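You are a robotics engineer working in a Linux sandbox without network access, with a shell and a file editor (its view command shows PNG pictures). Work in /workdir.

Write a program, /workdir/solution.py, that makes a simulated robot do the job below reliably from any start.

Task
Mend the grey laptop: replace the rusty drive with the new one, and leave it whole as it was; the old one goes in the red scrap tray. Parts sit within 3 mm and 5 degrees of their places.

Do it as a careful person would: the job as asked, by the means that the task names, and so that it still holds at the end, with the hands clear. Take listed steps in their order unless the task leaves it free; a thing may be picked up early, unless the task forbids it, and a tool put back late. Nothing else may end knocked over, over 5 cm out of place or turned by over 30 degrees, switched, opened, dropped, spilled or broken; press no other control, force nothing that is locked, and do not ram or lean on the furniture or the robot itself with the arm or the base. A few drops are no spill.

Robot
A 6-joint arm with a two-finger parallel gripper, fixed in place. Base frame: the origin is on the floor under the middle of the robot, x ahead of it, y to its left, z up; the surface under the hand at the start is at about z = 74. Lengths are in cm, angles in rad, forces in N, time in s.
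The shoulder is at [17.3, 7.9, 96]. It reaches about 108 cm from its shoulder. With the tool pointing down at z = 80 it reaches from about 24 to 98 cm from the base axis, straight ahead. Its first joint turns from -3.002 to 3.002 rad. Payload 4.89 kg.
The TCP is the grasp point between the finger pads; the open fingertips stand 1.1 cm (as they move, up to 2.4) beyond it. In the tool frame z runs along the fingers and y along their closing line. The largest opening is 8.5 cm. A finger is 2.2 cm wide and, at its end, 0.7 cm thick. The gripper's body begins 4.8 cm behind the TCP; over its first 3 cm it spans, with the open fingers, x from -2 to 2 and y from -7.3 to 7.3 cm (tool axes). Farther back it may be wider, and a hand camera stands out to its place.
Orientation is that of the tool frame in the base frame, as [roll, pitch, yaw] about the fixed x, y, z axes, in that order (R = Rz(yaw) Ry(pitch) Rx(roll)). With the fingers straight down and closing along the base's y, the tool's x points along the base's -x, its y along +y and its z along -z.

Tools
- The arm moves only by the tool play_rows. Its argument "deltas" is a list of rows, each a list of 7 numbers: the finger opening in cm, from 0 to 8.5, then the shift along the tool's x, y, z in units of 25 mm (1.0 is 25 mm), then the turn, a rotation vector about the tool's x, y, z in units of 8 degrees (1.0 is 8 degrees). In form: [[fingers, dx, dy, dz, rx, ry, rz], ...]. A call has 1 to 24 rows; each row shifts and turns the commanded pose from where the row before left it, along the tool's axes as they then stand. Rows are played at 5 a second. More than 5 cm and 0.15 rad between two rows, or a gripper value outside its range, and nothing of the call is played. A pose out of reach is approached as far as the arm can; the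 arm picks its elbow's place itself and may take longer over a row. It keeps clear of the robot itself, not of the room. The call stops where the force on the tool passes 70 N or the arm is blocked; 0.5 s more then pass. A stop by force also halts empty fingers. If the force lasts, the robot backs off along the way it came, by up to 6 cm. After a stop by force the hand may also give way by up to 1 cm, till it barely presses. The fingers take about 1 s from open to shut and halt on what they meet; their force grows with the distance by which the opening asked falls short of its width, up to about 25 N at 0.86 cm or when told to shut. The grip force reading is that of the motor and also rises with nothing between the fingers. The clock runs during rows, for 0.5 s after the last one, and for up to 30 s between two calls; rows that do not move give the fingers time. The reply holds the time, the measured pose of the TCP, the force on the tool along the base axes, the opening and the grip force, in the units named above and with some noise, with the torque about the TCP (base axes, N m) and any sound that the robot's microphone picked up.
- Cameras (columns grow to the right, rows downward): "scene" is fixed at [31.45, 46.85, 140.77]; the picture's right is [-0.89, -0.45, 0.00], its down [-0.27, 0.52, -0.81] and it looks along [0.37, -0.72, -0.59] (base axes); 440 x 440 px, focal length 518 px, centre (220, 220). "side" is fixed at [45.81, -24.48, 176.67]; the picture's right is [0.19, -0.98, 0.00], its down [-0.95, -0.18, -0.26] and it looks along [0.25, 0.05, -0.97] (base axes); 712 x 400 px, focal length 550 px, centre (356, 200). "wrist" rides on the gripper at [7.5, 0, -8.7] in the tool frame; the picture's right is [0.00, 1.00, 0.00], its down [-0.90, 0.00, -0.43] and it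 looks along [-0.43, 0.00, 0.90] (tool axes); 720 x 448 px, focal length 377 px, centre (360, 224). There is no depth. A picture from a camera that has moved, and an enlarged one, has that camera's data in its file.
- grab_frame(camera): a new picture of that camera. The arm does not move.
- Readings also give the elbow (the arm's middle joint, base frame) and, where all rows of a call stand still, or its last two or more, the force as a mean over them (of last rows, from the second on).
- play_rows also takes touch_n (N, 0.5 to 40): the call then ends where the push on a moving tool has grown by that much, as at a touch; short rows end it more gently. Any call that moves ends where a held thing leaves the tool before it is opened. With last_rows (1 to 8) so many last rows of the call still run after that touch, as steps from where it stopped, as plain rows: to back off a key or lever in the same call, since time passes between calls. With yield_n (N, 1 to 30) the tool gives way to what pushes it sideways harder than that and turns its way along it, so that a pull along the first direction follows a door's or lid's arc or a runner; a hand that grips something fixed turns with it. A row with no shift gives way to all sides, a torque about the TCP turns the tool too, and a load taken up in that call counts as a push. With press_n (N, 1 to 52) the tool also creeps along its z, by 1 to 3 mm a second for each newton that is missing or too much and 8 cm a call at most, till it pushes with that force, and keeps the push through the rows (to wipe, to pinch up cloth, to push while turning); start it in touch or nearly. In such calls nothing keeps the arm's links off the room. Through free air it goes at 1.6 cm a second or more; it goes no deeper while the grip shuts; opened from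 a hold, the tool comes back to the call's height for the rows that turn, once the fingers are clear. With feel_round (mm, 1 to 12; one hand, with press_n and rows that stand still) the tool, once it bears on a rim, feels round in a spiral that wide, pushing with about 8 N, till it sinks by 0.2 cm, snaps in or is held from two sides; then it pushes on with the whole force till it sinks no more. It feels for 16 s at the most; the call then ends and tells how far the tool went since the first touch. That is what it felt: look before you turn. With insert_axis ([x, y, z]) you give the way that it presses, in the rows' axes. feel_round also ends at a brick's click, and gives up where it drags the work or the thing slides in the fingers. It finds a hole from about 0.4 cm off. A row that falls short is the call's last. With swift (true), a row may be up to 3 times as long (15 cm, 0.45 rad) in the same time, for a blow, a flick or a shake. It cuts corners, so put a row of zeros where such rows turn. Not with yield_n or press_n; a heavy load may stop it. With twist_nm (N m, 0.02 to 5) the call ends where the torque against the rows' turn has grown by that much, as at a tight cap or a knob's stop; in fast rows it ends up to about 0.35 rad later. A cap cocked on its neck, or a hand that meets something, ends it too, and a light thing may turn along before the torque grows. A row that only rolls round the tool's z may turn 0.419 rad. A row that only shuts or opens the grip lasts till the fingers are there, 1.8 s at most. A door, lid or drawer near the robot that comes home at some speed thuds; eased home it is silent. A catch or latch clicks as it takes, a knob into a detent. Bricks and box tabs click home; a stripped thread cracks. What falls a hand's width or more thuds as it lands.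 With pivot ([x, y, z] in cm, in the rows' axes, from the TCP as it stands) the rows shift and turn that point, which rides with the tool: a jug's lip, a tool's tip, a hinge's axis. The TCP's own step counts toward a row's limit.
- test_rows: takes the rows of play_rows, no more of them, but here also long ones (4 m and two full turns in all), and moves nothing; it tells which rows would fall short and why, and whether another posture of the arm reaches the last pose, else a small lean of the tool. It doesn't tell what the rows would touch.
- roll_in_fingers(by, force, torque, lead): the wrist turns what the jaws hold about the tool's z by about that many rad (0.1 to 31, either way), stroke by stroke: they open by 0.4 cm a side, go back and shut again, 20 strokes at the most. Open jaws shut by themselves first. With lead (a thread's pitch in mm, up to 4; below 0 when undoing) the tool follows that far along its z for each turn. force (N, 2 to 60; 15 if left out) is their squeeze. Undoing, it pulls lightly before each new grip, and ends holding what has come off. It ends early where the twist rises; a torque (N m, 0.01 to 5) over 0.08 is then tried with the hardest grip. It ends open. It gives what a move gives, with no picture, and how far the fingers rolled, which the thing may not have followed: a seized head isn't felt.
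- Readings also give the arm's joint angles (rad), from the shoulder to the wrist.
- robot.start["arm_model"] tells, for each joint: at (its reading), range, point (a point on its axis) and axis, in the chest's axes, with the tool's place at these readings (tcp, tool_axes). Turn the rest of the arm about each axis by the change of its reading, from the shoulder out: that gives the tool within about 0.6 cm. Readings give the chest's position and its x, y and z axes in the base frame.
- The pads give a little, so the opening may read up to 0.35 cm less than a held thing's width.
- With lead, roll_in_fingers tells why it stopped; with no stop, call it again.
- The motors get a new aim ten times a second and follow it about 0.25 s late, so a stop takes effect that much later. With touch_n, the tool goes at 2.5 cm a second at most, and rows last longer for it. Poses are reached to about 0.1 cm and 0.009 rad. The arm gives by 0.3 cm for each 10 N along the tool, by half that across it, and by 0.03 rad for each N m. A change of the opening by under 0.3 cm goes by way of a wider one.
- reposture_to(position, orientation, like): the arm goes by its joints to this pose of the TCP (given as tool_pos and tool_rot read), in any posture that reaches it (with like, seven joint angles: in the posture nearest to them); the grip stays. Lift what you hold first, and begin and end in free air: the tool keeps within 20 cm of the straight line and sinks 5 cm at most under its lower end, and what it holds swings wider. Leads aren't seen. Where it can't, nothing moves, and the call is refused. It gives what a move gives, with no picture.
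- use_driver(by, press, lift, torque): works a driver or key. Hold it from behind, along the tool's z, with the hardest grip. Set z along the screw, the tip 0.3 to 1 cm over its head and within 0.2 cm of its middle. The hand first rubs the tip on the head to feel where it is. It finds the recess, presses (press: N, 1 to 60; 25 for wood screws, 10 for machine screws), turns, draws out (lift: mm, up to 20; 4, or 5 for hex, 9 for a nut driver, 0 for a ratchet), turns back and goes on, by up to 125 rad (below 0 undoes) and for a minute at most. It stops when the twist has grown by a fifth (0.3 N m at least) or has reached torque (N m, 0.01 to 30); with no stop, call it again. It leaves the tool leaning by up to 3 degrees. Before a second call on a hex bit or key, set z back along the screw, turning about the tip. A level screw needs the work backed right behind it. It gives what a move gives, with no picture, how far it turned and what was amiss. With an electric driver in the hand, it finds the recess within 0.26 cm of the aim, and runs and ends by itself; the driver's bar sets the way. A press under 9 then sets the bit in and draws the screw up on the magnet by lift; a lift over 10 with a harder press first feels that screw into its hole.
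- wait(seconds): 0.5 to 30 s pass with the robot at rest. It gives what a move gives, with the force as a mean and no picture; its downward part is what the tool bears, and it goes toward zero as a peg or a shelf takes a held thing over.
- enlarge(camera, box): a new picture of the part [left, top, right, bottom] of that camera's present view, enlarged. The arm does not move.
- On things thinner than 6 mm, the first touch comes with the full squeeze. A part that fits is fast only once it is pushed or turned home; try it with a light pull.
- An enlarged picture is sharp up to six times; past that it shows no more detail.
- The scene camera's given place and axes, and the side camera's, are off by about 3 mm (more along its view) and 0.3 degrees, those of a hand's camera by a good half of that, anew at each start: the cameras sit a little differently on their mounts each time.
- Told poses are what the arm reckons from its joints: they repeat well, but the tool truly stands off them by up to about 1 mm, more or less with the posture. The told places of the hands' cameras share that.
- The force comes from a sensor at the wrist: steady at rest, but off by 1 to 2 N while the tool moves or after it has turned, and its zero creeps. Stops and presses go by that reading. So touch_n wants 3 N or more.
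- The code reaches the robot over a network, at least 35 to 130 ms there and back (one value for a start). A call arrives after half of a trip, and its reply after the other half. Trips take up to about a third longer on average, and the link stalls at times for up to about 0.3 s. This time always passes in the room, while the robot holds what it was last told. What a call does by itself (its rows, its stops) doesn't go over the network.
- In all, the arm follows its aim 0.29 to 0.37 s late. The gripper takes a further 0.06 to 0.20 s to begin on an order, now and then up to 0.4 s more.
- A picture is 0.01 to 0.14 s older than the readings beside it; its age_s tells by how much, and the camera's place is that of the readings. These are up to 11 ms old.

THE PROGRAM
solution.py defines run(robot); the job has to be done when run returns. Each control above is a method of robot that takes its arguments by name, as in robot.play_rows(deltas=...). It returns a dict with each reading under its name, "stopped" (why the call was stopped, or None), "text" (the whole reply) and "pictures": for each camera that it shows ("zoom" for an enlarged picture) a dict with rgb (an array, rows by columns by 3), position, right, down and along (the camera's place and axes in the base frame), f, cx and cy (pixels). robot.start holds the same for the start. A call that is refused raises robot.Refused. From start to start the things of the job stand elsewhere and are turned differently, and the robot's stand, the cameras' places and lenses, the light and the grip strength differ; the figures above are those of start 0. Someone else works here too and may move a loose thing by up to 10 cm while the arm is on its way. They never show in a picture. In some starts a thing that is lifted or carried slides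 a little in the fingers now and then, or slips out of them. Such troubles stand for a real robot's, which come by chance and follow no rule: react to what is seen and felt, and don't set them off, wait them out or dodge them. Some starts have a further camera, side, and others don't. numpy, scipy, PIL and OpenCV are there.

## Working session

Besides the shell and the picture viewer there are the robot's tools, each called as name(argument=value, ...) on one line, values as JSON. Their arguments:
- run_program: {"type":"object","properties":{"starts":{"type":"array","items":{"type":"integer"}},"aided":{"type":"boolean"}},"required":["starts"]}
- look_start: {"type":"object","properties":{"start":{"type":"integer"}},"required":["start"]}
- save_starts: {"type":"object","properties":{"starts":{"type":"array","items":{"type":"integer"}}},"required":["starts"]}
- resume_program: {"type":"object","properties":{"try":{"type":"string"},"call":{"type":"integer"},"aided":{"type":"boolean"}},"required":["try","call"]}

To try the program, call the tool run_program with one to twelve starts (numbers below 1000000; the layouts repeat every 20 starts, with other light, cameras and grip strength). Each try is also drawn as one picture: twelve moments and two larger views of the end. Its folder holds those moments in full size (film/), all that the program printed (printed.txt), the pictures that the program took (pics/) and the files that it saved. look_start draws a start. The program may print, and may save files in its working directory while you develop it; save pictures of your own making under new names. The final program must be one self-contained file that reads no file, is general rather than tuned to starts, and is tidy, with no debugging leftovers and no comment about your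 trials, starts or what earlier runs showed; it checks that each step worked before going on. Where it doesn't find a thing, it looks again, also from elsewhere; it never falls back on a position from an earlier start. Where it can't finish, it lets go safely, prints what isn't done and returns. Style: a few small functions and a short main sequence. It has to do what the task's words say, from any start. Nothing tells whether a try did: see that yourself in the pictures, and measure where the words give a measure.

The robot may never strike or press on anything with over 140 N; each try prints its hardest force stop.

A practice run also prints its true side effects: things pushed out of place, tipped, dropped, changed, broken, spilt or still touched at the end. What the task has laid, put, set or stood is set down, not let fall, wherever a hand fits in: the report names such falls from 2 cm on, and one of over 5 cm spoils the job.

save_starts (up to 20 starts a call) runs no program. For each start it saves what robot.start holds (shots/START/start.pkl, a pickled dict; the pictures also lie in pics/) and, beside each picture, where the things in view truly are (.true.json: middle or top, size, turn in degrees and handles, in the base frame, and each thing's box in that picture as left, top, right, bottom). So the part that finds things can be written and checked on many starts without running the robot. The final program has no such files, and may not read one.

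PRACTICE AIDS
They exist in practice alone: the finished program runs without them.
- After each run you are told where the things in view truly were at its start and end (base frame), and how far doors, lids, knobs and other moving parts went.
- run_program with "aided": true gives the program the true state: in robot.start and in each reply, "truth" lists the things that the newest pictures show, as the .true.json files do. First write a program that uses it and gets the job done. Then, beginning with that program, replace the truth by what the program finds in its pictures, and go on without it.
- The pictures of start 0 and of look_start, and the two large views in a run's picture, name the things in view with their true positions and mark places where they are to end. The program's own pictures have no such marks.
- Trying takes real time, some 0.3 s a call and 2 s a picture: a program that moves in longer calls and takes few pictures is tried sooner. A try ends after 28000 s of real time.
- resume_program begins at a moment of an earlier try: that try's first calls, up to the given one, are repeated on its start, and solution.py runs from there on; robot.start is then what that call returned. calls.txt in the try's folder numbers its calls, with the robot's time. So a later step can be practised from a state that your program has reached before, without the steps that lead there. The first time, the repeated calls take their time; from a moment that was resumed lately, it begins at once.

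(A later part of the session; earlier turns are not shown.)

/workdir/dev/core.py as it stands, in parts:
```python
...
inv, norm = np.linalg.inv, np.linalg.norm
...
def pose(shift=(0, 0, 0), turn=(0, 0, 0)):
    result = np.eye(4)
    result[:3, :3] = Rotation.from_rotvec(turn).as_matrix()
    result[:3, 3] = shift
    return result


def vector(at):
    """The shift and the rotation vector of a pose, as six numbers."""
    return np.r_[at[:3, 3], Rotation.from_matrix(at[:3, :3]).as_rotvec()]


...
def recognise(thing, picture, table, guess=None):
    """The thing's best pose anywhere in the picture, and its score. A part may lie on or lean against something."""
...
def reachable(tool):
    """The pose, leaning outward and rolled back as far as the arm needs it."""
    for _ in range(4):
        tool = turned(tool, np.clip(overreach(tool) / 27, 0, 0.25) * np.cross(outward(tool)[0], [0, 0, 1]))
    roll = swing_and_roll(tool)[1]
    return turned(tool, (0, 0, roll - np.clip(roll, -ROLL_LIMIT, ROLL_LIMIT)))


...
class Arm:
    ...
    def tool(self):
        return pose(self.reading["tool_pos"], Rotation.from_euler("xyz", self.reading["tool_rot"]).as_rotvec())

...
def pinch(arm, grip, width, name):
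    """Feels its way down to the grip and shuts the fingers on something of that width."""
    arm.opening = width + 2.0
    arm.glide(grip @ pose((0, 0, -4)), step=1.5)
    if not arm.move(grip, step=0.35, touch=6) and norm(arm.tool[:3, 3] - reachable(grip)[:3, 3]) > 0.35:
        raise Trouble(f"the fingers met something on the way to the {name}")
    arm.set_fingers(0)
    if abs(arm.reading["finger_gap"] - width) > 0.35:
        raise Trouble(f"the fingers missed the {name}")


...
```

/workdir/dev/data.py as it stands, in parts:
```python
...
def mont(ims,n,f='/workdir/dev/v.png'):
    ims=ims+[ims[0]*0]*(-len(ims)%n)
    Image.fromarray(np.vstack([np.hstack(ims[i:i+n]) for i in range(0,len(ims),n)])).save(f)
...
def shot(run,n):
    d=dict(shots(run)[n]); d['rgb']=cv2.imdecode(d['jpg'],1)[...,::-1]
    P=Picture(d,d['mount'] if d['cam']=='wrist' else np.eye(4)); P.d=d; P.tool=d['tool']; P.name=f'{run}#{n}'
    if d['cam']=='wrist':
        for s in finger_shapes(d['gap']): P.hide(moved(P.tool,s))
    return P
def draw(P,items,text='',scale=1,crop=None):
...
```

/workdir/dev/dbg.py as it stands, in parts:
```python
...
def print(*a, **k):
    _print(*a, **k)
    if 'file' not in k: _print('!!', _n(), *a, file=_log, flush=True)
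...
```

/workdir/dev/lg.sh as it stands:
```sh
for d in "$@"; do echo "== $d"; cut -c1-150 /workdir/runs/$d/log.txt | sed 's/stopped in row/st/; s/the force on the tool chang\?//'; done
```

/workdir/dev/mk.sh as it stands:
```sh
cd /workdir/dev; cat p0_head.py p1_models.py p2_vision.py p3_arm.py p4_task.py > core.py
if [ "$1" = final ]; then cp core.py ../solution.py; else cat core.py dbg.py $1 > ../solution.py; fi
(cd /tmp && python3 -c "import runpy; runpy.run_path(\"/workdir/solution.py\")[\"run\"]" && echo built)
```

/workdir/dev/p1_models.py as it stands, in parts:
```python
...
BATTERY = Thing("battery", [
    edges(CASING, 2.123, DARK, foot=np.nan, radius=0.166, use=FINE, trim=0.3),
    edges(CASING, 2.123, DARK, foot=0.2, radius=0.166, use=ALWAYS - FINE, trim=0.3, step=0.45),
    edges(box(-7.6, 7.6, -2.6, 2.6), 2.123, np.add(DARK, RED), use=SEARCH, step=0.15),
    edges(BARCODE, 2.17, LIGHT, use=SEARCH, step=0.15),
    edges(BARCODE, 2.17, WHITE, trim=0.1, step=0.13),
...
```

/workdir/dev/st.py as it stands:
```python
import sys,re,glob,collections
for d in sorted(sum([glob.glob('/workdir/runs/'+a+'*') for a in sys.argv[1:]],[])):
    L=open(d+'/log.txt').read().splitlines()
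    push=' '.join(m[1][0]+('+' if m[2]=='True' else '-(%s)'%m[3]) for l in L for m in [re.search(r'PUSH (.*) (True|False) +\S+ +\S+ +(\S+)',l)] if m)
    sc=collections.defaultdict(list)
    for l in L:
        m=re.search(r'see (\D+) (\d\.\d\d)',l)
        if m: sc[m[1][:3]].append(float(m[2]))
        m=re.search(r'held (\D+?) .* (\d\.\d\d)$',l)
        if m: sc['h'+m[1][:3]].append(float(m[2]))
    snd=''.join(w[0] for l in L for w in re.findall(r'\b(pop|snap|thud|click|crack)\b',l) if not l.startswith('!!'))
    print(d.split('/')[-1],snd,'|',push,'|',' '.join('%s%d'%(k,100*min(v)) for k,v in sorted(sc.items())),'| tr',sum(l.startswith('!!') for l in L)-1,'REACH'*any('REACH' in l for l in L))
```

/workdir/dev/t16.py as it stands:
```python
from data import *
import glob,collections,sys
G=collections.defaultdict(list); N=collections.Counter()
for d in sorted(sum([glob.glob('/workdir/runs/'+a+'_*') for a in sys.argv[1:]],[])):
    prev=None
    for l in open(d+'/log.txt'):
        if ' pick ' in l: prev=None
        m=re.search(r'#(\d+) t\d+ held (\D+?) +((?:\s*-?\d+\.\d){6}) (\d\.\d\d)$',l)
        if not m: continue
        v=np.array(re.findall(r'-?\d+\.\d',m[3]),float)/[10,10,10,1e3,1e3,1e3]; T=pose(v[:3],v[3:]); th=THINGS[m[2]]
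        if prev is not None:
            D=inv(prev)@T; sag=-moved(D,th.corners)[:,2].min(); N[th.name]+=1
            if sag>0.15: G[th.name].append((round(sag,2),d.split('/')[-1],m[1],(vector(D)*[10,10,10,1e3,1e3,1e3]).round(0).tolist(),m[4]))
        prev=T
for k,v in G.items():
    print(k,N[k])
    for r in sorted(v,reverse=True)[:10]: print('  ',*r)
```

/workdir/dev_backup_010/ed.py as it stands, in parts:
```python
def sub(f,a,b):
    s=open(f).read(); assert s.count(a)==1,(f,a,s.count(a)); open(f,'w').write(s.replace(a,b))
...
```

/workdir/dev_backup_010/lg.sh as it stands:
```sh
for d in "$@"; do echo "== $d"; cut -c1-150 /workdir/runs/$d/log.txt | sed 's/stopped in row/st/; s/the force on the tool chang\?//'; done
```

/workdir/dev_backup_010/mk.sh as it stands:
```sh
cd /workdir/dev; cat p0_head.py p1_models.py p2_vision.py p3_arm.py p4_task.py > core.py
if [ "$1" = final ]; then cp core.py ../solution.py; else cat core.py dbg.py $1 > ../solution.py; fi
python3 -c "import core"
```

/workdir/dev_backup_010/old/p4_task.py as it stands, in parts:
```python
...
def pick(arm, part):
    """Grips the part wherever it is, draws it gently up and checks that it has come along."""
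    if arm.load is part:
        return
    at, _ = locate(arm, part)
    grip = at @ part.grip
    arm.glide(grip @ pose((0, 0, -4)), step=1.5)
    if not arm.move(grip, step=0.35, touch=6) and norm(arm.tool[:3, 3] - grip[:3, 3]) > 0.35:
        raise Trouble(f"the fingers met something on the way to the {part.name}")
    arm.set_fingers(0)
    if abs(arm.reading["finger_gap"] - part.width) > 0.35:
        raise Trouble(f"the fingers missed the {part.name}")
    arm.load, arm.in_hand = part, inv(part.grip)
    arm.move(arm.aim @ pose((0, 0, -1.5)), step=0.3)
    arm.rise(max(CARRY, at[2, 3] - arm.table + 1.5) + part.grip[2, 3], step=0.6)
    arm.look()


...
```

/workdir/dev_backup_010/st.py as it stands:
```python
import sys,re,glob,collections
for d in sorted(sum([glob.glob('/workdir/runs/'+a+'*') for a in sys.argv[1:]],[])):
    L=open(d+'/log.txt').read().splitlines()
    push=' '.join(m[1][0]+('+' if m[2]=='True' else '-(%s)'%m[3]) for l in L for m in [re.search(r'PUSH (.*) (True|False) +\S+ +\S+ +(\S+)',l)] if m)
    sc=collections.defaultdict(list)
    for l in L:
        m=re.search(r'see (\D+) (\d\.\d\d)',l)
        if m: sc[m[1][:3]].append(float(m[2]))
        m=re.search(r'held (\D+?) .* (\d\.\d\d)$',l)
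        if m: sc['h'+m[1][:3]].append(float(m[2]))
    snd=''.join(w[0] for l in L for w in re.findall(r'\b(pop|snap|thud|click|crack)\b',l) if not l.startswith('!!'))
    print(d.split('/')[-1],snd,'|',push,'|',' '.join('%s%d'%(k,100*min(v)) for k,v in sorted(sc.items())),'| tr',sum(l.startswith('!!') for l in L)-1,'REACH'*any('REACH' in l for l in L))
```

run_program(starts=[54313,108,109,110,42,31,71,123,54314,54317])

```text
start 54313: the program ran to its end; ended at 360 s after 207 calls; force stops 0; side effects: none; picture: runs/024_start54313/film.png
truly, at the start (base frame, cm): grey laptop middle [71.2, -23.2, 76.1], turned -101.0 degrees; new drive middle [69.3, -53.7, 74.9], turned 145.0 degrees; grey bay cover middle [68.4, -28.3, 77.6], turned -101.0 degrees; slim battery middle [79.4, -24.7, 77.3], turned -101.0 degrees; rusty drive middle [64.3, -30.8, 76.1], turned -101.0 degrees; scrap top [72.3, 6.0, 74.4], turned -90.0 degrees; red scrap tray middle [72.3, 6.0, 75.1], turned -90.0 degrees; small memory module middle [75.3, -24.2, 75.6], turned -101.0 degrees
truly, at the end (base frame, cm): grey laptop middle [71.2, -23.2, 76.1], turned -101.0 degrees; new drive middle [64.3, -30.8, 76.1], turned -101.0 degrees; grey bay cover middle [68.3, -28.2, 77.6], turned -101.0 degrees; slim battery middle [79.4, -24.7, 77.3], turned -100.0 degrees; rusty drive middle [72.4, 6.0, 75.3], turned -90.0 degrees; scrap top [72.3, 6.0, 74.4], turned -90.0 degrees; small memory module middle [75.3, -24.2, 75.6], turned -101.0 degrees; small memory module middle [71.9, -23.6, 75.6], turned -101.0 degrees; leaflet middle [103.9, -28.8, 87.3], turned -83.0 degrees; red scrap tray middle [72.3, 6.0, 75.1], turned -90.0 degrees
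Trying again, as the battery slipped out of the fingers.
Trying again, as the rusty drive slipped out of the fingers.
Trying again, as the cover slipped out of the fingers.
The laptop is mended and the rusty drive is in the scrap tray.

start 108: the program ran to its end; ended at 316 s after 172 calls; force stops 0; side effects: none; picture: runs/024_start108/film.png
truly, at the start (base frame, cm): grey laptop middle [57.3, -19.6, 76.1], turned -112.0 degrees; new drive middle [54.0, -46.9, 74.9], turned 101.0 degrees; grey bay cover middle [53.6, -24.0, 77.6], turned -112.0 degrees; slim battery middle [65.1, -22.7, 77.3], turned -112.0 degrees; rusty drive middle [49.1, -25.7, 76.1], turned -112.0 degrees; scrap top [67.3, 11.0, 74.4], turned -90.0 degrees; small memory module middle [58.0, -20.1, 75.6], turned -112.0 degrees; small memory module middle [61.2, -21.4, 75.6], turned -112.0 degrees
truly, at the end (base frame, cm): grey laptop middle [57.3, -19.6, 76.1], turned -112.0 degrees; new drive middle [49.0, -25.7, 76.1], turned -112.0 degrees; grey bay cover middle [53.5, -24.0, 77.6], turned -112.0 degrees; slim battery middle [65.1, -22.7, 77.3], turned -112.0 degrees; rusty drive middle [67.4, 10.9, 75.3], turned -90.0 degrees; scrap top [67.3, 11.0, 74.4], turned -90.0 degrees; small memory module middle [61.2, -21.4, 75.6], turned -112.0 degrees; small memory module middle [58.0, -20.1, 75.6], turned -112.0 degrees; red scrap tray middle [67.3, 11.0, 75.1], turned -90.0 degrees; leaflet middle [102.0, -11.2, 87.3], turned -87.0 degrees
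Trying again, as the battery slipped out of the fingers.
The laptop is mended and the rusty drive is in the scrap tray.

start 109: the program ran to its end; ended at 292 s after 163 calls; force stops 0; side effects: none; picture: runs/024_start109/film.png
truly, at the start (base frame, cm): grey laptop middle [70.8, -12.2, 76.1], turned -106.0 degrees; new drive middle [64.0, -40.0, 74.9], turned -171.0 degrees; grey bay cover middle [67.5, -17.0, 77.6], turned -106.0 degrees; slim battery middle [78.8, -14.6, 77.3], turned -106.0 degrees; rusty drive middle [63.2, -19.1, 76.1], turned -106.0 degrees; scrap top [72.3, 16.0, 74.4], turned -90.0 degrees; small memory module middle [74.8, -13.7, 75.6], turned -106.0 degrees; red scrap tray middle [72.3, 16.0, 75.1], turned -90.0 degrees
truly, at the end (base frame, cm): grey laptop middle [70.7, -12.2, 76.1], turned -107.0 degrees; new drive middle [63.1, -19.1, 76.1], turned -107.0 degrees; grey bay cover middle [67.4, -16.9, 77.6], turned -107.0 degrees; slim battery middle [78.8, -14.6, 77.3], turned -107.0 degrees; rusty drive middle [72.4, 16.0, 75.3], turned -90.0 degrees; scrap top [72.3, 16.0, 74.4], turned -90.0 degrees; small memory module middle [74.7, -13.6, 75.6], turned -107.0 degrees; small memory module middle [71.4, -12.6, 75.6], turned -107.0 degrees; leaflet middle [100.9, -14.4, 87.3], turned -94.0 degrees; red scrap tray middle [72.3, 16.0, 75.1], turned -90.0 degrees
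Trying again, as the battery slipped out of the fingers.
The laptop is mended and the rusty drive is in the scrap tray.

start 110: the program ran to its end; ended at 282 s after 161 calls; force stops 0; side effects: none; picture: runs/024_start110/film.png
truly, at the start (base frame, cm): grey laptop middle [76.8, -10.2, 76.1], turned -96.0 degrees; new drive middle [70.7, -41.8, 74.9], turned -90.0 degrees; grey bay cover middle [74.3, -15.5, 77.6], turned -96.0 degrees; slim battery middle [85.1, -11.2, 77.3], turned -96.0 degrees; rusty drive middle [70.4, -18.4, 76.1], turned -96.0 degrees; scrap top [77.3, 21.0, 74.4], turned -90.0 degrees
truly, at the end (base frame, cm): grey laptop middle [76.7, -10.2, 76.1], turned -97.0 degrees; new drive middle [70.4, -18.4, 76.1], turned -97.0 degrees; grey bay cover middle [74.3, -15.5, 77.6], turned -97.0 degrees; slim battery middle [85.1, -11.2, 77.3], turned -96.0 degrees; rusty drive middle [77.3, 21.0, 75.3], turned -90.0 degrees; scrap top [77.3, 21.0, 74.4], turned -90.0 degrees; small memory module middle [80.9, -11.0, 75.6], turned -97.0 degrees; small memory module middle [77.5, -10.6, 75.6], turned -97.0 degrees; leaflet middle [108.3, -18.3, 87.3], turned -83.0 degrees; red scrap tray middle [77.3, 21.0, 75.1], turned -90.0 degrees
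Trying again, as the new drive slipped out of the fingers.
The laptop is mended and the rusty drive is in the scrap tray.

start 42: the program ran to its end; ended at 387 s after 220 calls; force stops 0; side effects: none; picture: runs/024_start42/film.png
truly, at the start (base frame, cm): grey laptop middle [63.1, -16.0, 76.1], turned -93.0 degrees; new drive middle [58.6, -42.9, 74.9], turned -71.0 degrees; grey bay cover middle [61.0, -21.4, 77.6], turned -93.0 degrees; slim battery middle [71.5, -16.5, 77.3], turned -93.0 degrees; rusty drive middle [57.3, -24.5, 76.1], turned -93.0 degrees; scrap top [72.3, 16.0, 74.4], turned -90.0 degrees
truly, at the end (base frame, cm): grey laptop middle [63.1, -16.0, 76.1], turned -93.0 degrees; new drive middle [57.2, -24.5, 76.1], turned -93.0 degrees; grey bay cover middle [60.9, -21.4, 77.6], turned -93.0 degrees; slim battery middle [71.5, -16.5, 77.3], turned -93.0 degrees; rusty drive middle [72.4, 16.1, 75.3], turned -90.0 degrees; scrap top [72.3, 16.0, 74.4], turned -90.0 degrees; small memory module middle [67.3, -16.5, 75.6], turned -93.0 degrees; small memory module middle [63.8, -16.3, 75.6], turned -93.0 degrees; leaflet middle [102.6, -10.0, 87.3], turned -72.0 degrees; red scrap tray middle [72.3, 16.0, 75.1], turned -90.0 degrees
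Trying again, as the battery slipped out of the fingers.
Trying again, as the cover slipped out of the fingers.
Trying again, as the battery slipped out of the fingers.
Trying again, as the battery slipped out of the fingers.
The laptop is mended and the rusty drive is in the scrap tray.

start 31: the program ran to its end; ended at 329 s after 170 calls; force stops 0; side effects: none; picture: runs/024_start31/film.png
truly, at the start (base frame, cm): grey laptop middle [70.0, -12.7, 76.1], turned -79.0 degrees; new drive middle [63.6, -43.6, 74.9], turned 81.0 degrees; grey bay cover middle [69.2, -18.4, 77.6], turned -79.0 degrees; slim battery middle [78.2, -11.1, 77.3], turned -79.0 degrees; rusty drive middle [66.4, -22.3, 76.1], turned -79.0 degrees; scrap top [77.3, 16.0, 74.4], turned -90.0 degrees; small memory module middle [74.2, -12.1, 75.6], turned -79.0 degrees
truly, at the end (base frame, cm): grey laptop middle [69.9, -12.7, 76.1], turned -79.0 degrees; new drive middle [66.3, -22.3, 76.1], turned -79.0 degrees; grey bay cover middle [69.2, -18.4, 77.6], turned -79.0 degrees; slim battery middle [78.2, -11.1, 77.3], turned -79.0 degrees; rusty drive middle [77.3, 16.0, 75.3], turned -90.0 degrees; scrap top [77.3, 16.0, 74.4], turned -90.0 degrees; small memory module middle [74.2, -12.1, 75.6], turned -79.0 degrees; small memory module middle [70.8, -12.8, 75.6], turned -79.0 degrees; leaflet middle [102.6, -19.3, 87.3], turned -109.0 degrees; red scrap tray middle [77.3, 16.0, 75.1], turned -90.0 degrees
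Trying again, as the cover slipped out of the fingers.
The laptop is mended and the rusty drive is in the scrap tray.

start 71: the program ran to its end; ended at 350 s after 181 calls; force stops 0; side effects: none; picture: runs/024_start71/film.png
truly, at the start (base frame, cm): grey laptop middle [70.0, -12.7, 76.1], turned -79.0 degrees; new drive middle [63.6, -43.6, 74.9], turned 81.0 degrees; grey bay cover middle [69.2, -18.4, 77.6], turned -79.0 degrees; slim battery middle [78.2, -11.1, 77.3], turned -79.0 degrees; rusty drive middle [66.4, -22.3, 76.1], turned -79.0 degrees; scrap top [77.3, 16.0, 74.4], turned -90.0 degrees; small memory module middle [74.2, -12.1, 75.6], turned -79.0 degrees; red scrap tray middle [77.3, 16.0, 75.1], turned -90.0 degrees
truly, at the end (base frame, cm): grey laptop middle [69.9, -12.6, 76.1], turned -79.0 degrees; new drive middle [66.2, -22.3, 76.1], turned -79.0 degrees; grey bay cover middle [69.1, -18.4, 77.6], turned -79.0 degrees; slim battery middle [78.1, -11.1, 77.3], turned -79.0 degrees; rusty drive middle [77.4, 16.0, 75.3], turned -90.0 degrees; scrap top [77.3, 16.0, 74.4], turned -90.0 degrees; small memory module middle [74.1, -12.1, 75.6], turned -79.0 degrees; small memory module middle [70.7, -12.7, 75.6], turned -79.0 degrees; leaflet middle [102.6, -19.3, 87.3], turned -109.0 degrees; red scrap tray middle [77.3, 16.0, 75.1], turned -90.0 degrees
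Trying again, as the cover slipped out of the fingers.
The laptop is mended and the rusty drive is in the scrap tray.

start 123: the program ran to its end; ended at 471 s after 258 calls; force stops 0; side effects: none; picture: runs/024_start123/film.png
truly, at the start (base frame, cm): grey laptop middle [87.3, -24.1, 76.1], turned -102.0 degrees; new drive middle [60.0, -40.9, 74.9], turned 59.0 degrees; grey bay cover middle [84.3, -29.1, 77.6], turned -102.0 degrees; slim battery middle [95.5, -25.8, 77.3], turned -102.0 degrees; rusty drive middle [80.2, -31.6, 76.1], turned -102.0 degrees; scrap top [82.3, 6.0, 74.4], turned -90.0 degrees
truly, at the end (base frame, cm): grey laptop middle [84.9, -23.4, 76.1], turned -102.0 degrees; new drive middle [77.8, -30.9, 76.1], turned -102.0 degrees; grey bay cover middle [81.9, -28.4, 77.6], turned -102.0 degrees; slim battery middle [93.1, -25.2, 77.3], turned -102.0 degrees; rusty drive middle [82.4, 6.0, 75.3], turned -90.0 degrees; scrap top [82.3, 6.0, 74.4], turned -90.0 degrees; small memory module middle [89.0, -24.6, 75.6], turned -102.0 degrees; small memory module middle [85.6, -23.8, 75.6], turned -102.0 degrees; leaflet middle [119.3, -8.9, 87.3], turned -93.0 degrees; red scrap tray middle [82.3, 6.0, 75.1], turned -90.0 degrees
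Trying again, as the battery slipped out of the fingers.
Trying again, as the fingers missed the battery.
Trying again, as the fingers missed the battery.
Trying again, as the fingers missed the battery.
Trying again, as the fingers missed the battery.
The laptop is mended and the rusty drive is in the scrap tray.

start 54314: the program ran to its end; ended at 345 s after 194 calls; force stops 0; side effects: none; picture: runs/024_start54314/film.png
truly, at the start (base frame, cm): grey laptop middle [72.1, -18.1, 76.1], turned -99.0 degrees; new drive middle [69.6, -43.6, 74.9], turned 154.0 degrees; grey bay cover middle [69.4, -23.2, 77.6], turned -99.0 degrees; slim battery middle [80.4, -19.4, 77.3], turned -99.0 degrees; rusty drive middle [65.4, -26.0, 76.1], turned -99.0 degrees; scrap top [77.3, 11.0, 74.4], turned -90.0 degrees
truly, at the end (base frame, cm): grey laptop middle [72.0, -18.1, 76.1], turned -99.0 degrees; new drive middle [65.4, -25.9, 76.1], turned -99.0 degrees; grey bay cover middle [69.4, -23.2, 77.6], turned -99.0 degrees; slim battery middle [80.4, -19.4, 77.3], turned -99.0 degrees; rusty drive middle [77.5, 11.0, 75.3], turned -90.0 degrees; scrap top [77.3, 11.0, 74.4], turned -90.0 degrees; small memory module middle [76.2, -19.0, 75.6], turned -99.0 degrees; small memory module middle [72.8, -18.4, 75.6], turned -99.0 degrees; leaflet middle [109.6, -17.5, 87.3], turned -90.0 degrees; red scrap tray middle [77.3, 11.0, 75.1], turned -90.0 degrees
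Trying again, as the battery slipped out of the fingers.
Trying again, as the cover slipped out of the fingers.
Trying again, as the battery slipped out of the fingers.
The laptop is mended and the rusty drive is in the scrap tray.

start 54317: the program ran to its end; ended at 334 s after 183 calls; force stops 0; side effects: none; picture: runs/024_start54317/film.png
truly, at the start (base frame, cm): grey laptop middle [83.2, -24.3, 76.1], turned -82.0 degrees; new drive middle [73.4, -50.7, 74.9], turned 51.0 degrees; grey bay cover middle [82.1, -30.0, 77.6], turned -82.0 degrees; slim battery middle [91.5, -23.1, 77.3], turned -82.0 degrees; rusty drive middle [79.1, -33.7, 76.1], turned -82.0 degrees; scrap top [77.3, 6.0, 74.4], turned -90.0 degrees; red scrap tray middle [77.3, 6.0, 75.1], turned -90.0 degrees
truly, at the end (base frame, cm): grey laptop middle [83.2, -24.2, 76.1], turned -82.0 degrees; new drive middle [79.1, -33.7, 76.1], turned -82.0 degrees; grey bay cover middle [82.1, -29.9, 77.6], turned -82.0 degrees; slim battery middle [91.5, -23.1, 77.3], turned -82.0 degrees; rusty drive middle [77.4, 6.0, 75.3], turned -90.0 degrees; scrap top [77.3, 6.0, 74.4], turned -90.0 degrees; small memory module middle [87.4, -23.9, 75.6], turned -82.0 degrees; small memory module middle [84.0, -24.4, 75.6], turned -82.0 degrees; leaflet middle [112.5, -20.0, 87.3], turned -93.0 degrees; red scrap tray middle [77.3, 6.0, 75.1], turned -90.0 degrees
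Trying again, as the battery slipped out of the fingers.
Trying again, as the battery slipped out of the fingers.
The laptop is mended and the rusty drive is in the scrap tray.
```

```bash
cd /workdir/dev; python3 st.py 024; python3 t16.py 024 | awk 'NR<=30' | cut -c1-100 | grep -E "^[a-z]|^   (0\.[6-9]|1\.)"; bash lg.sh 024_start123 | awk '/slipped/{f=1} f' | head -70
```

```text
024_start108 pppsss | n+ c+ b+ | bat85 cov93 hbat95 hcov85 hnew85 hrus80 lap92 new93 rus84 scr94 | tr 1 
024_start109 pppsss | n+ c+ b+ | bat87 cov88 hbat93 hcov81 hnew85 hrus71 lap92 new95 rus85 scr89 | tr 1 
024_start110 pppsss | n+ c+ b+ | bat96 cov95 hbat96 hcov80 hnew86 hrus78 lap92 new94 rus85 scr78 | tr 1 
024_start123 pppsss | n+ c+ b-(11.2) b+ | bat85 cov94 hbat67 hcov81 hnew82 hrus81 lap92 new92 rus86 scr92 | tr 5 
024_start31 pppsss | n+ c+ b+ | bat92 cov95 hbat87 hcov81 hnew86 hrus84 lap93 new95 rus85 scr77 | tr 1 
024_start42 pppsss | n+ c-(1.7) c+ b+ | bat88 cov85 hbat89 hcov80 hnew86 hrus83 lap87 new93 rus86 scr94 | tr 4 
024_start54313 pppsss | n+ c+ b-(10.7) b+ | bat91 cov88 hbat93 hcov76 hnew84 hrus79 lap86 new94 rus84 scr56 | tr 3 
024_start54314 pppsss | n+ c+ b+ | bat87 cov94 hbat89 hcov80 hnew86 hrus80 lap91 new94 rus86 scr94 | tr 3 
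024_start54317 pppsss | n+ c+ b+ | bat90 cov93 hbat95 hcov82 hnew86 hrus80 lap91 new93 rus85 scr91 | tr 2 
024_start71 pppsss | n+ c+ b+ | bat93 cov95 hbat91 hcov79 hnew85 hrus77 lap92 new93 rus85 scr93 | tr 1 
new drive 10
cover 22
   0.91 024_start109 107 [1.0, -0.0, -4.0, -47.0, -2.0, 1.0] 0.81
battery 23
   0.82 024_start123 233 [-0.0, 0.0, -6.0, -2.0, -26.0, 0.0] 0.90
   0.66 024_start54313 194 [-0.0, 0.0, -6.0, -2.0, 10.0, 1.0] 0.96
   0.63 024_start54313 46 [1.0, -1.0, -5.0, -2.0, 14.0, 2.0] 0.93
rusty drive 10
   0.7 024_start54314 85 [-0.0, -0.0, -6.0, 13.0, 2.0, -1.0] 0.85
!! #20 t39 Trying again, as the battery slipped out of the fingers.
#20 t39 free_hand
#22 t43 take_off battery
   free [ 62.98 -17.8   73.93] h167.9 t0.0
#27 t52 pick battery
   #29 t56 see battery 0.89 [ 95.49 -25.68  76.8 ] h-102.0 t19.0
   #32 t64 [95.32, -25.59, 81.25] F [-9.6, 3.7, 18.5] gap 2.71 None  
!! #32 t64 Trying again, as the fingers missed the battery.
#32 t64 free_hand
#34 t68 take_off battery
   free [ 62.98 -17.8   73.93] h167.9 t0.0
#39 t77 pick battery
   #41 t81 see battery 0.85 [ 95.38 -25.74  76.71] h-102.1 t13.3
   #44 t89 [95.13, -25.61, 81.14] F [-14.1, 2.8, 17.3] gap 2.83 None  
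!! #44 t89 Trying again, as the fingers missed the battery.
#44 t89 free_hand
#46 t93 take_off battery
   free [ 64.24 -11.94  73.93] h167.9 t0.0
#51 t102 pick battery
   #53 t106 see battery 0.88 [ 95.47 -25.82  77.03] h-102.6 t21.5
   #56 t113 [95.56, -25.64, 81.46] F [-3.3, 1.2, 16.2] gap 2.44 None  
!! #56 t113 Trying again, as the fingers missed the battery.
#56 t113 free_hand
#58 t118 take_off battery
   free [ 64.03 -12.92  73.93] h167.9 t0.0
#63 t126 pick battery
   #65 t130 see battery 0.86 [ 95.43 -25.72  76.77] h-102.8 t16.5
   #68 t138 [95.41, -25.61, 81.32] F [-7.1, 2.2, 18.2] gap 2.64 None  
!! #68 t138 Trying again, as the fingers missed the battery.
#68 t138 free_hand
#70 t143 take_off battery
   free [ 63.61 -14.87  73.93] h167.9 t0.0
#75 t152 pick battery
   #77 t156 see battery 0.88 [ 95.62 -25.68  76.5 ] h-101.9 t7.1
   #83 t167 held battery  -5.0   1.4  -5.1  -7.0  50.0   1.3 0.67
   #88 t177 held battery  -4.7   0.0  -4.7 -10.6  45.8   3.4 0.69
   #90 t183 [63.37, -14.74, 77.96] F [-0.2, 0.1, -2.2] gap 4.99 st 7:   
#92 t186 take_off cover
   free [60.83 10.27 73.93] h-102.1 t0.0
#98 t195 pick cover
   #100 t198 see cover 0.94 [ 82.49 -27.1   77.03] h-102.1 t0.0
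   #104 t208 [82.53, -27.14, 81.37] F [-0.2, -0.1, -1.3] gap 1.2 None pop 
   #106 t209 held cover  -0.5  -0.1  -0.6  -4.5   2.5  -0.1 0.81
   #108 t214 held cover  -0.3   0.0  -0.5  -3.9   1.5  -0.7 0.92
   #110 t220 [60.81, 10.2, 76.83] F [-0.1, 0.4, 0.0] gap 1.2 st 8:   
#112 t223 draw_nearer
   #115 t228 see laptop 0.98 [ 87.22 -24.03  73.92] h-102.1 t0.0
   #119 t240 [74.66, -21.14, 78.74] F [10.3, -2.5, -0.3] gap 1.27 None  
   #124 t249 see laptop 0.99 [ 84.83 -23.34  73.93] h-102.4 t0.0
   #126 t250 see laptop 0.98 [ 84.85 -23.36  73.93] h-102.4 t0.0
#126 t250 scrap rusty drive
   #128 t254 see scrap tray 0.94 [82.33  6.1  73.93] h-90.3 t0.3
   #130 t255 see scrap tray 0.94 [82.34  6.08 73.97] h-90.2 t0.3
#130 t255 pick rusty drive
   #132 t258 see rusty drive 0.92 [ 77.88 -30.86  75.14] h-102.4 t0.0
   #134 t260 see rusty drive 0.93 [ 77.87 -30.84  75.14] h-102.5 t0.0
   #138 t270 [77.89, -30.83, 80.04] F [0.0, 0.2, -1.5] gap 1.0 None pop 
   #140 t272 held rusty drive  -0.4   0.2  -0.8   7.0   3.7  -2.1 0.81
   #142 t276 held rusty drive  -0.4   0.2  -0.7   5.2   2.3  -2.7 0.82
   #142 t276 see scrap tray 0.94 [82.45  6.06 73.91] h-90.2 t0.0
   #144 t282 [82.45, 6.08, 77.78] F [-0.5, 0.0, 0.3] gap 1.0 st 8:   
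   #149 t288 see rusty drive 0.86 [82.41  6.12 74.3 ] h-90.1 t0.1
   #149 t288 see scrap tray 0.92 [82.44  6.08 73.91] h-90.3 t0.6
#149 t288 install new drive
   #151 t291 see laptop 0.98 [ 84.84 -23.36  73.93] h-102.4 t0.0
#151 t291 pick new drive
   #154 t299 see new drive 0.92 [ 60.04 -40.86  73.96] h59.0 t0.0
   #160 t311 held new drive   0.7   0.6  -0.7  16.8  -2.5  -1.4 0.82
   #163 t318 held new drive  -0.6   1.5  -0.8  14.6  -3.7  -2.1 0.84
   #163 t318 see laptop 0.95 [ 84.87 -23.38  73.94] h-102.5 t0.0
```

```bash
cd /workdir/dev; python3 - <<'E'
from data import *
ims=[]
for n in (29,41,53,77):
    P=shot('024_start123',n); at,sc=recognise(BATTERY,P,P.d['table'],pose((95.5,-25.7,76.8),(0,0,np.radians(-102))))
    g=at@BATTERY.grip; print(n,at[:3,2].round(2),vector(inv(g)@reachable(g)).round(2))
    ims.append(draw(P,[(BATTERY,at)],'%.2f'%sc))
mont(ims,2)
E
```

```text
29 [ 0.32 -0.08  0.95] [-0.08  1.15  0.23  0.4   0.03  0.01]
41 [ 0.22 -0.05  0.97] [-0.06  0.83  0.12  0.28  0.02  0.  ]
53 [ 0.36 -0.08  0.93] [-0.08  1.29  0.29  0.44  0.03  0.01]
77 [ 0.12 -0.01  0.99] [-0.04  0.56  0.05  0.19  0.01  0.  ]
```

View /workdir/dev/v.png

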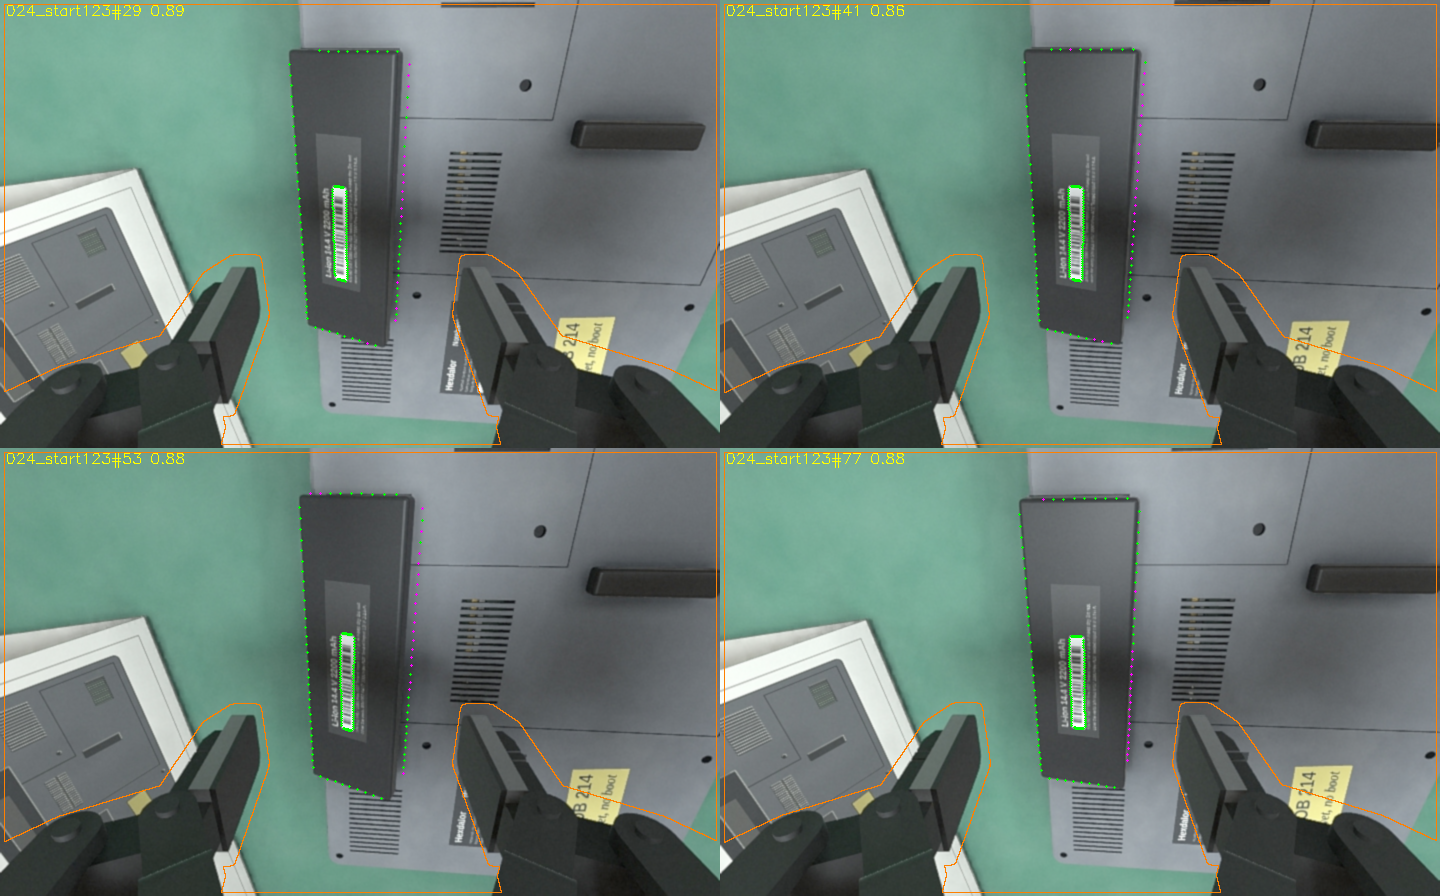

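```bash
cd /workdir/dev; python3 - <<'E'
from ed import *
sub('p4_task.py','''    """Feels its way down to the grip and shuts the fingers on something of that width."""
    arm.opening = width + 2.0
''','''    """Feels its way down to the grip, deeper if it cannot square up to it, and shuts on something of that width."""
    askew = abs(vector(inv(grip) @ reachable(grip))[3])
    grip = reachable(grip) @ pose((0, 0, 0.4 * width * np.clip(askew - 0.1, 0, 0.3)))
    arm.opening = width + 2.0
''')
sub('p4_task.py','norm(arm.tool[:3, 3] - reachable(grip)[:3, 3]) > 0.35','norm(arm.tool[:3, 3] - grip[:3, 3]) > 0.35')
E
bash mk.sh; awk 'length>120' core.py; cat inj2.py inj3.py
```

```text
built


def _drop(arm, goal, rng):
    """carry toward the goal and open the fingers near the laptop's edge"""
    L = arm.known[LAPTOP]; part = arm.load
    poses = path(arm.aim, reachable(goal), 2.5)
    rows = [vector(inv(a) @ b) / ROW_UNITS for a, b in zip(poses, poses[1:])]
    d = np.array([(abs((inv(L) @ p)[:2, 3]) - (16, 11)).max() for p in poses])
    k = int(np.clip(np.argmin(abs(d - rng.uniform(-4, 6))) - 2, 0, len(rows) - 1))
    R = [[0.0 if i < k else 8.5, *map(float, r)] for i, r in enumerate(rows[:k + 5])][-24:]
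    arm.reading = arm.robot.play_rows(deltas=R); arm.aim = arm.tool; arm.opening = 8.5
    arm.load = None; arm.known[part] = levelled(poses[min(k + 2, len(rows))] @ arm.in_hand, arm.table + 3)
    arm.rise(14); arm.look()
    print('dropped', (inv(L) @ arm.known[part])[:2, 3].round(1))

def _run(robot):
    arm = Arm(robot); part = _PART
    rng = np.random.default_rng(int(np.asarray(robot.start['pictures']['scene']['rgb']).sum()))
    attempt(arm, survey)
    place = free_place(arm, part)
    try:
        attempt(arm, pick, part, tries=3)
        for i in range(6):
            b, a = end_first(arm.known[LAPTOP], place)
            if i % 2 == 0: a, b = b, a
            try:
                travel(arm, carrying(arm, a))
                _drop(arm, carrying(arm, b), rng)
            except Trouble as t: print('(', t, ')')
            attempt(arm, pick, part, tries=3)
    except Trouble as t:
        print('FAILED', t)
    attempt(arm, free_hand); arm.rise(20)
_PART = BATTERY


# whole job, with the fingers opened at random moments of carries
_rng = np.random.default_rng(); _drops = {}
_play0 = Arm.play
def _play(s, rows, **o):
    if s.load and len(rows) > 3 and s.opening == 0 and _drops.get(s.load.name, 0) < 3 and _rng.random() < 0.012 * len(rows) * (1.5 if s.load is BATTERY else 1):
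        _drops[s.load.name] = _drops.get(s.load.name, 0) + 1
        k = int(_rng.integers(0, len(rows) - 2)); part = s.load
        R = [[0.0 if i < k else min(8.5, part.width + 3), *map(float, r)] for i, r in enumerate(rows[:k + 4])]
        s.reading = s.robot.play_rows(deltas=R, **o); s.aim = s.tool; s.opening = R[-1][0]
        for sound in re.findall("snap|click|pop", str(s.reading.get("heard"))): s.clicked = sound != "pop"
        s.load = None; s.known[part] = levelled(s.tool @ s.in_hand, s.table + 3)
        raise Trouble("DROP %s at %s" % (part.name, (inv(s.known[LAPTOP]) @ s.tool @ s.in_hand)[:3, 3].round(0)))
    _play0(s, rows, **o)
Arm.play = _play
```

resume_program(try="024_start123", call=22)

```text
start 123: the program ran to its end; ended at 385 s after 191 calls; force stops 0; side effects: none; picture: runs/025_start123/film.png
truly, at the start (base frame, cm): grey laptop middle [87.3, -24.1, 76.1], turned -102.0 degrees; new drive middle [60.0, -40.9, 74.9], turned 59.0 degrees; grey bay cover middle [84.3, -29.1, 77.6], turned -102.0 degrees; slim battery middle [95.5, -25.8, 77.3], turned -102.0 degrees; rusty drive middle [80.2, -31.6, 76.1], turned -102.0 degrees; scrap top [82.3, 6.0, 74.4], turned -90.0 degrees
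truly, at the end (base frame, cm): grey laptop middle [84.8, -23.4, 76.1], turned -102.0 degrees; new drive middle [77.7, -30.8, 76.1], turned -103.0 degrees; grey bay cover middle [81.9, -28.4, 77.6], turned -103.0 degrees; slim battery middle [93.1, -25.2, 77.3], turned -102.0 degrees; rusty drive middle [82.5, 6.0, 75.3], turned -90.0 degrees; scrap top [82.3, 6.0, 74.4], turned -90.0 degrees; small memory module middle [88.9, -24.5, 75.6], turned -102.0 degrees; small memory module middle [85.6, -23.8, 75.6], turned -102.0 degrees; leaflet middle [119.3, -8.9, 87.3], turned -93.0 degrees; red scrap tray middle [82.3, 6.0, 75.1], turned -90.0 degrees
Trying again, as the battery slipped out of the fingers.
The laptop is mended and the rusty drive is in the scrap tray.
```

```bash
cd /workdir/dev; python3 st.py 025; bash lg.sh 025_start123 | grep -E "battery|!!" -A1 | head -50; bash mk.sh inj3.py
```

```text
025_start123 ppsss | n+ c+ b+ | bat87 cov93 hbat65 hcov82 hnew83 hrus80 lap62 new93 rus86 scr0 | tr 1 
#9 t60 take_off battery
   free [ 63.44 -10.83  73.95] h168.1 t0.0
#14 t68 pick battery
   #16 t72 see battery 0.87 [ 95.48 -25.71  76.87] h-101.9 t19.2
   #22 t85 held battery -10.7   2.0  -9.3  -7.1 137.7   1.8 0.65
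   #27 t95 held battery -10.2   0.7  -9.1  -8.7 131.6   4.2 0.66
   #29 t100 [63.11, -10.59, 78.58] F [0.0, 0.0, -1.7] gap 4.96 st 6:   
--
#148 t307 install battery
   #150 t310 see laptop 0.98 [ 84.77 -23.29  73.96] h-102.3 t0.1
#150 t310 pick battery
   #152 t312 see battery 0.96 [ 62.81 -10.05  73.95] h168.0 t0.3
   #158 t325 held battery  -0.1  -1.0  -0.1  -5.7   5.5   2.5 0.75
   #161 t333 [91.68, -32.42, 82.78] F [0.4, 1.7, -0.3] gap 0.92 st 15: the held thing left the to  
!! #161 t333 Trying again, as the battery slipped out of the fingers.
#161 t333 free_hand
#163 t336 install battery
   #165 t340 see laptop 0.97 [ 84.74 -23.3   73.95] h-102.3 t0.0
#165 t340 pick battery
   #167 t344 see battery 0.94 [ 91.59 -32.41  77.36] h-101.0 t9.7
   #173 t356 held battery   0.1   0.6   1.4   5.7  -6.2   0.5 0.96
   #176 t359 held battery  -0.4   0.4   0.7   8.0  -2.8   2.1 0.96
   #176 t359 see laptop 0.89 [ 84.76 -23.27  73.95] h-102.3 t0.0
--
   #186 t378 PUSH battery True  -0.3   0.0  -0.6   4.5  -0.8   3.2
   #190 t382 see battery 0.90 [ 93.12 -25.1   76.15] h-102.2 t0.3
!! #190 t382 The laptop is mended and the rusty drive is in the scrap tray.
built
```

run_program(starts=[3,23,43,16,17,8], aided=true)

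```text
start 3: the program ran to its end; ended at 629 s after 359 calls; force stops 0; side effects: none; picture: runs/026_start3/film.png
truly, at the start (base frame, cm): grey laptop middle [87.3, -24.1, 76.1], turned -102.0 degrees; new drive middle [60.0, -40.9, 74.9], turned 59.0 degrees; grey bay cover middle [84.3, -29.1, 77.6], turned -102.0 degrees; slim battery middle [95.5, -25.8, 77.3], turned -102.0 degrees; rusty drive middle [80.2, -31.6, 76.1], turned -102.0 degrees; scrap top [82.3, 6.0, 74.4], turned -90.0 degrees
truly, at the end (base frame, cm): grey laptop middle [84.7, -23.5, 76.1], turned -102.0 degrees; new drive middle [77.7, -30.9, 76.1], turned -102.0 degrees; grey bay cover middle [81.8, -28.4, 77.6], turned -102.0 degrees; slim battery middle [93.0, -25.2, 77.3], turned -102.0 degrees; rusty drive middle [82.5, 5.9, 75.3], turned -90.0 degrees; scrap top [82.3, 6.0, 74.4], turned -90.0 degrees; small memory module middle [88.8, -24.6, 75.6], turned -102.0 degrees; small memory module middle [85.5, -23.9, 75.6], turned -102.0 degrees; leaflet middle [119.3, -8.9, 87.3], turned -93.0 degrees; red scrap tray middle [82.3, 6.0, 75.1], turned -90.0 degrees
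Trying again, as DROP battery at [ -8. -25.   3.].
Trying again, as DROP cover at [ 4. -4.  4.].
Trying again, as DROP cover at [ 4. -4.  6.].
Trying again, as DROP cover at [ -5. -27.   2.].
Trying again, as DROP new drive at [ 22. -20.   5.].
Trying again, as DROP new drive at [ 9. -5.  1.].
Trying again, as DROP new drive at [ 9. -5.  5.].
Trying again, as the fingers missed the cover.
Trying again, as DROP battery at [-23. -27.   2.].
Trying again, as DROP battery at [-0.  9.  4.].
The laptop is mended and the rusty drive is in the scrap tray.

start 23: the program ran to its end; ended at 441 s after 262 calls; force stops 0; side effects: none; picture: runs/026_start23/film.png
truly, at the start (base frame, cm): grey laptop middle [87.3, -24.1, 76.1], turned -102.0 degrees; new drive middle [60.0, -40.9, 74.9], turned 59.0 degrees; grey bay cover middle [84.3, -29.1, 77.6], turned -102.0 degrees; slim battery middle [95.5, -25.9, 77.3], turned -102.0 degrees; rusty drive middle [80.2, -31.6, 76.1], turned -102.0 degrees; scrap top [82.3, 6.0, 74.4], turned -90.0 degrees; red scrap tray middle [82.3, 6.0, 75.1], turned -90.0 degrees
truly, at the end (base frame, cm): grey laptop middle [84.8, -23.5, 76.1], turned -102.0 degrees; new drive middle [77.7, -30.9, 76.1], turned -102.0 degrees; grey bay cover middle [81.9, -28.5, 77.6], turned -102.0 degrees; slim battery middle [93.1, -25.3, 77.3], turned -102.0 degrees; rusty drive middle [82.3, 5.9, 75.3], turned -90.0 degrees; scrap top [82.3, 6.0, 74.4], turned -90.0 degrees; small memory module middle [88.9, -24.6, 75.6], turned -102.0 degrees; small memory module middle [85.5, -23.9, 75.6], turned -102.0 degrees; leaflet middle [119.3, -9.0, 87.3], turned -93.0 degrees; red scrap tray middle [82.3, 6.0, 75.1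], turned -90.0 degrees
Trying again, as DROP cover at [-27. -31.   6.].
Trying again, as DROP rusty drive at [-13.  -7.   5.].
Trying again, as DROP cover at [ 4. -4.  3.].
Trying again, as DROP battery at [ -7. -22.   5.].
Trying again, as DROP battery at [7. 8. 5.].
The laptop is mended and the rusty drive is in the scrap tray.

start 43: the program ran to its end; ended at 467 s after 249 calls; force stops 0; side effects: none; picture: runs/026_start43/film.png
truly, at the start (base frame, cm): grey laptop middle [87.3, -24.1, 76.1], turned -102.0 degrees; new drive middle [60.0, -40.9, 74.9], turned 59.0 degrees; grey bay cover middle [84.3, -29.1, 77.6], turned -102.0 degrees; slim battery middle [95.5, -25.8, 77.3], turned -102.0 degrees; rusty drive middle [80.2, -31.6, 76.1], turned -102.0 degrees; scrap top [82.3, 6.0, 74.4], turned -90.0 degrees
truly, at the end (base frame, cm): grey laptop middle [84.9, -23.4, 76.1], turned -102.0 degrees; new drive middle [77.8, -30.8, 76.1], turned -103.0 degrees; grey bay cover middle [81.9, -28.4, 77.6], turned -103.0 degrees; slim battery middle [93.1, -25.2, 77.3], turned -102.0 degrees; rusty drive middle [82.4, 6.0, 75.3], turned -90.0 degrees; scrap top [82.3, 6.0, 74.4], turned -90.0 degrees; small memory module middle [89.0, -24.6, 75.6], turned -102.0 degrees; small memory module middle [85.6, -23.8, 75.6], turned -102.0 degrees; leaflet middle [119.3, -8.9, 87.3], turned -93.0 degrees; red scrap tray middle [82.3, 6.0, 75.1], turned -90.0 degrees
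Trying again, as DROP battery at [-0.  8.  4.].
Trying again, as DROP battery at [-0.  8.  4.].
Trying again, as DROP battery at [ -5. -25.   0.].
Trying again, as DROP rusty drive at [ 9. -5.  2.].
Trying again, as DROP rusty drive at [-28.  -9.   0.].
Trying again, as the fingers missed the cover.
The laptop is mended and the rusty drive is in the scrap tray.

start 16: the program ran to its end; ended at 552 s after 320 calls; force stops 0; side effects: none; picture: runs/026_start16/film.png
truly, at the start (base frame, cm): grey laptop middle [84.2, -18.5, 76.1], turned -86.0 degrees; new drive middle [85.6, -51.6, 74.9], turned -124.0 degrees; grey bay cover middle [82.8, -24.1, 77.6], turned -86.0 degrees; slim battery middle [92.6, -17.9, 77.3], turned -86.0 degrees; rusty drive middle [79.6, -27.7, 76.1], turned -86.0 degrees; scrap top [77.3, 11.0, 74.4], turned -90.0 degrees
truly, at the end (base frame, cm): grey laptop middle [84.2, -18.5, 76.1], turned -86.0 degrees; new drive middle [79.5, -27.7, 76.1], turned -86.0 degrees; grey bay cover middle [82.8, -24.1, 77.6], turned -86.0 degrees; slim battery middle [92.6, -17.9, 77.3], turned -86.0 degrees; rusty drive middle [77.3, 11.1, 75.3], turned -90.0 degrees; scrap top [77.3, 11.0, 74.4], turned -90.0 degrees; small memory module middle [88.4, -18.4, 75.6], turned -86.0 degrees; small memory module middle [85.0, -18.7, 75.6], turned -86.0 degrees; leaflet middle [116.6, -13.2, 87.3], turned -89.0 degrees; red scrap tray middle [77.3, 11.0, 75.1], turned -90.0 degrees
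Trying again, as DROP battery at [ -2. -26.   5.].
Trying again, as DROP battery at [ -8. -21.  -0.].
Trying again, as DROP battery at [ -8. -21.   4.].
Trying again, as DROP cover at [ 23. -28.   0.].
Trying again, as DROP cover at [-46. -23.  -0.].
Trying again, as DROP rusty drive at [-3. -5.  5.].
Trying again, as DROP rusty drive at [-20.  -5.   6.].
Trying again, as DROP rusty drive at [-11.  -5.   5.].
Trying again, as DROP cover at [ 20. -29.   6.].
The laptop is mended and the rusty drive is in the scrap tray.

start 17: the program ran to its end; ended at 454 s after 277 calls; force stops 0; side effects: none; picture: runs/026_start17/film.png
truly, at the start (base frame, cm): grey laptop middle [83.2, -24.3, 76.1], turned -82.0 degrees; new drive middle [73.4, -50.7, 74.9], turned 51.0 degrees; grey bay cover middle [82.1, -30.0, 77.6], turned -82.0 degrees; slim battery middle [91.5, -23.1, 77.3], turned -82.0 degrees; rusty drive middle [79.1, -33.7, 76.1], turned -82.0 degrees; scrap top [77.3, 6.0, 74.4], turned -90.0 degrees
truly, at the end (base frame, cm): grey laptop middle [83.2, -24.2, 76.1], turned -82.0 degrees; new drive middle [79.0, -33.7, 76.1], turned -82.0 degrees; grey bay cover middle [82.1, -29.9, 77.6], turned -82.0 degrees; slim battery middle [91.5, -23.1, 77.3], turned -82.0 degrees; rusty drive middle [77.4, 6.0, 75.3], turned -90.0 degrees; scrap top [77.3, 6.0, 74.4], turned -90.0 degrees; small memory module middle [87.4, -23.9, 75.6], turned -82.0 degrees; small memory module middle [84.0, -24.4, 75.6], turned -82.0 degrees; leaflet middle [112.5, -20.0, 87.3], turned -93.0 degrees; red scrap tray middle [77.3, 6.0, 75.1], turned -90.0 degrees
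Trying again, as DROP battery at [ -0. -25.   0.].
Trying again, as DROP rusty drive at [ 9. -5.  5.].
Trying again, as DROP rusty drive at [-11.  -3.   5.].
Trying again, as DROP rusty drive at [-31.  -2.   5.].
Trying again, as the fingers met something on the way to the battery.
Trying again, as DROP battery at [-9. -9.  5.].
Trying again, as DROP battery at [-11. -18.   5.].
The laptop is mended and the rusty drive is in the scrap tray.

start 8: the program ran to its end; ended at 496 s after 271 calls; force stops 0; side effects: none; picture: runs/026_start8/film.png
truly, at the start (base frame, cm): grey laptop middle [57.3, -19.6, 76.1], turned -112.0 degrees; new drive middle [54.0, -46.9, 74.9], turned 101.0 degrees; grey bay cover middle [53.6, -24.0, 77.6], turned -112.0 degrees; slim battery middle [65.1, -22.7, 77.3], turned -112.0 degrees; rusty drive middle [49.1, -25.7, 76.1], turned -112.0 degrees; scrap top [67.3, 11.0, 74.4], turned -90.0 degrees; red scrap tray middle [67.3, 11.0, 75.1], turned -90.0 degrees; small memory module middle [61.2, -21.4, 75.6], turned -112.0 degrees
truly, at the end (base frame, cm): grey laptop middle [57.3, -19.5, 76.1], turned -112.0 degrees; new drive middle [49.0, -25.7, 76.1], turned -112.0 degrees; grey bay cover middle [53.5, -23.9, 77.6], turned -112.0 degrees; slim battery middle [65.1, -22.7, 77.3], turned -112.0 degrees; rusty drive middle [67.4, 11.0, 75.3], turned -90.0 degrees; scrap top [67.3, 11.0, 74.4], turned -90.0 degrees; small memory module middle [61.1, -21.4, 75.6], turned -112.0 degrees; small memory module middle [57.9, -20.1, 75.6], turned -112.0 degrees; red scrap tray middle [67.3, 11.0, 75.1], turned -90.0 degrees; leaflet middle [102.0, -11.2, 87.3], turned -87.0 degrees
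Trying again, as DROP battery at [27. -4. -0.].
Trying again, as DROP battery at [27. -4.  5.].
Trying again, as DROP battery at [-10. -20.   2.].
Trying again, as DROP rusty drive at [ 9. -5.  5.].
Trying again, as DROP cover at [ 4. -4.  3.].
Trying again, as DROP cover at [ 4. -4.  5.].
Trying again, as DROP cover at [ 4. -4.  6.].
The laptop is mended and the rusty drive is in the scrap tray.
```

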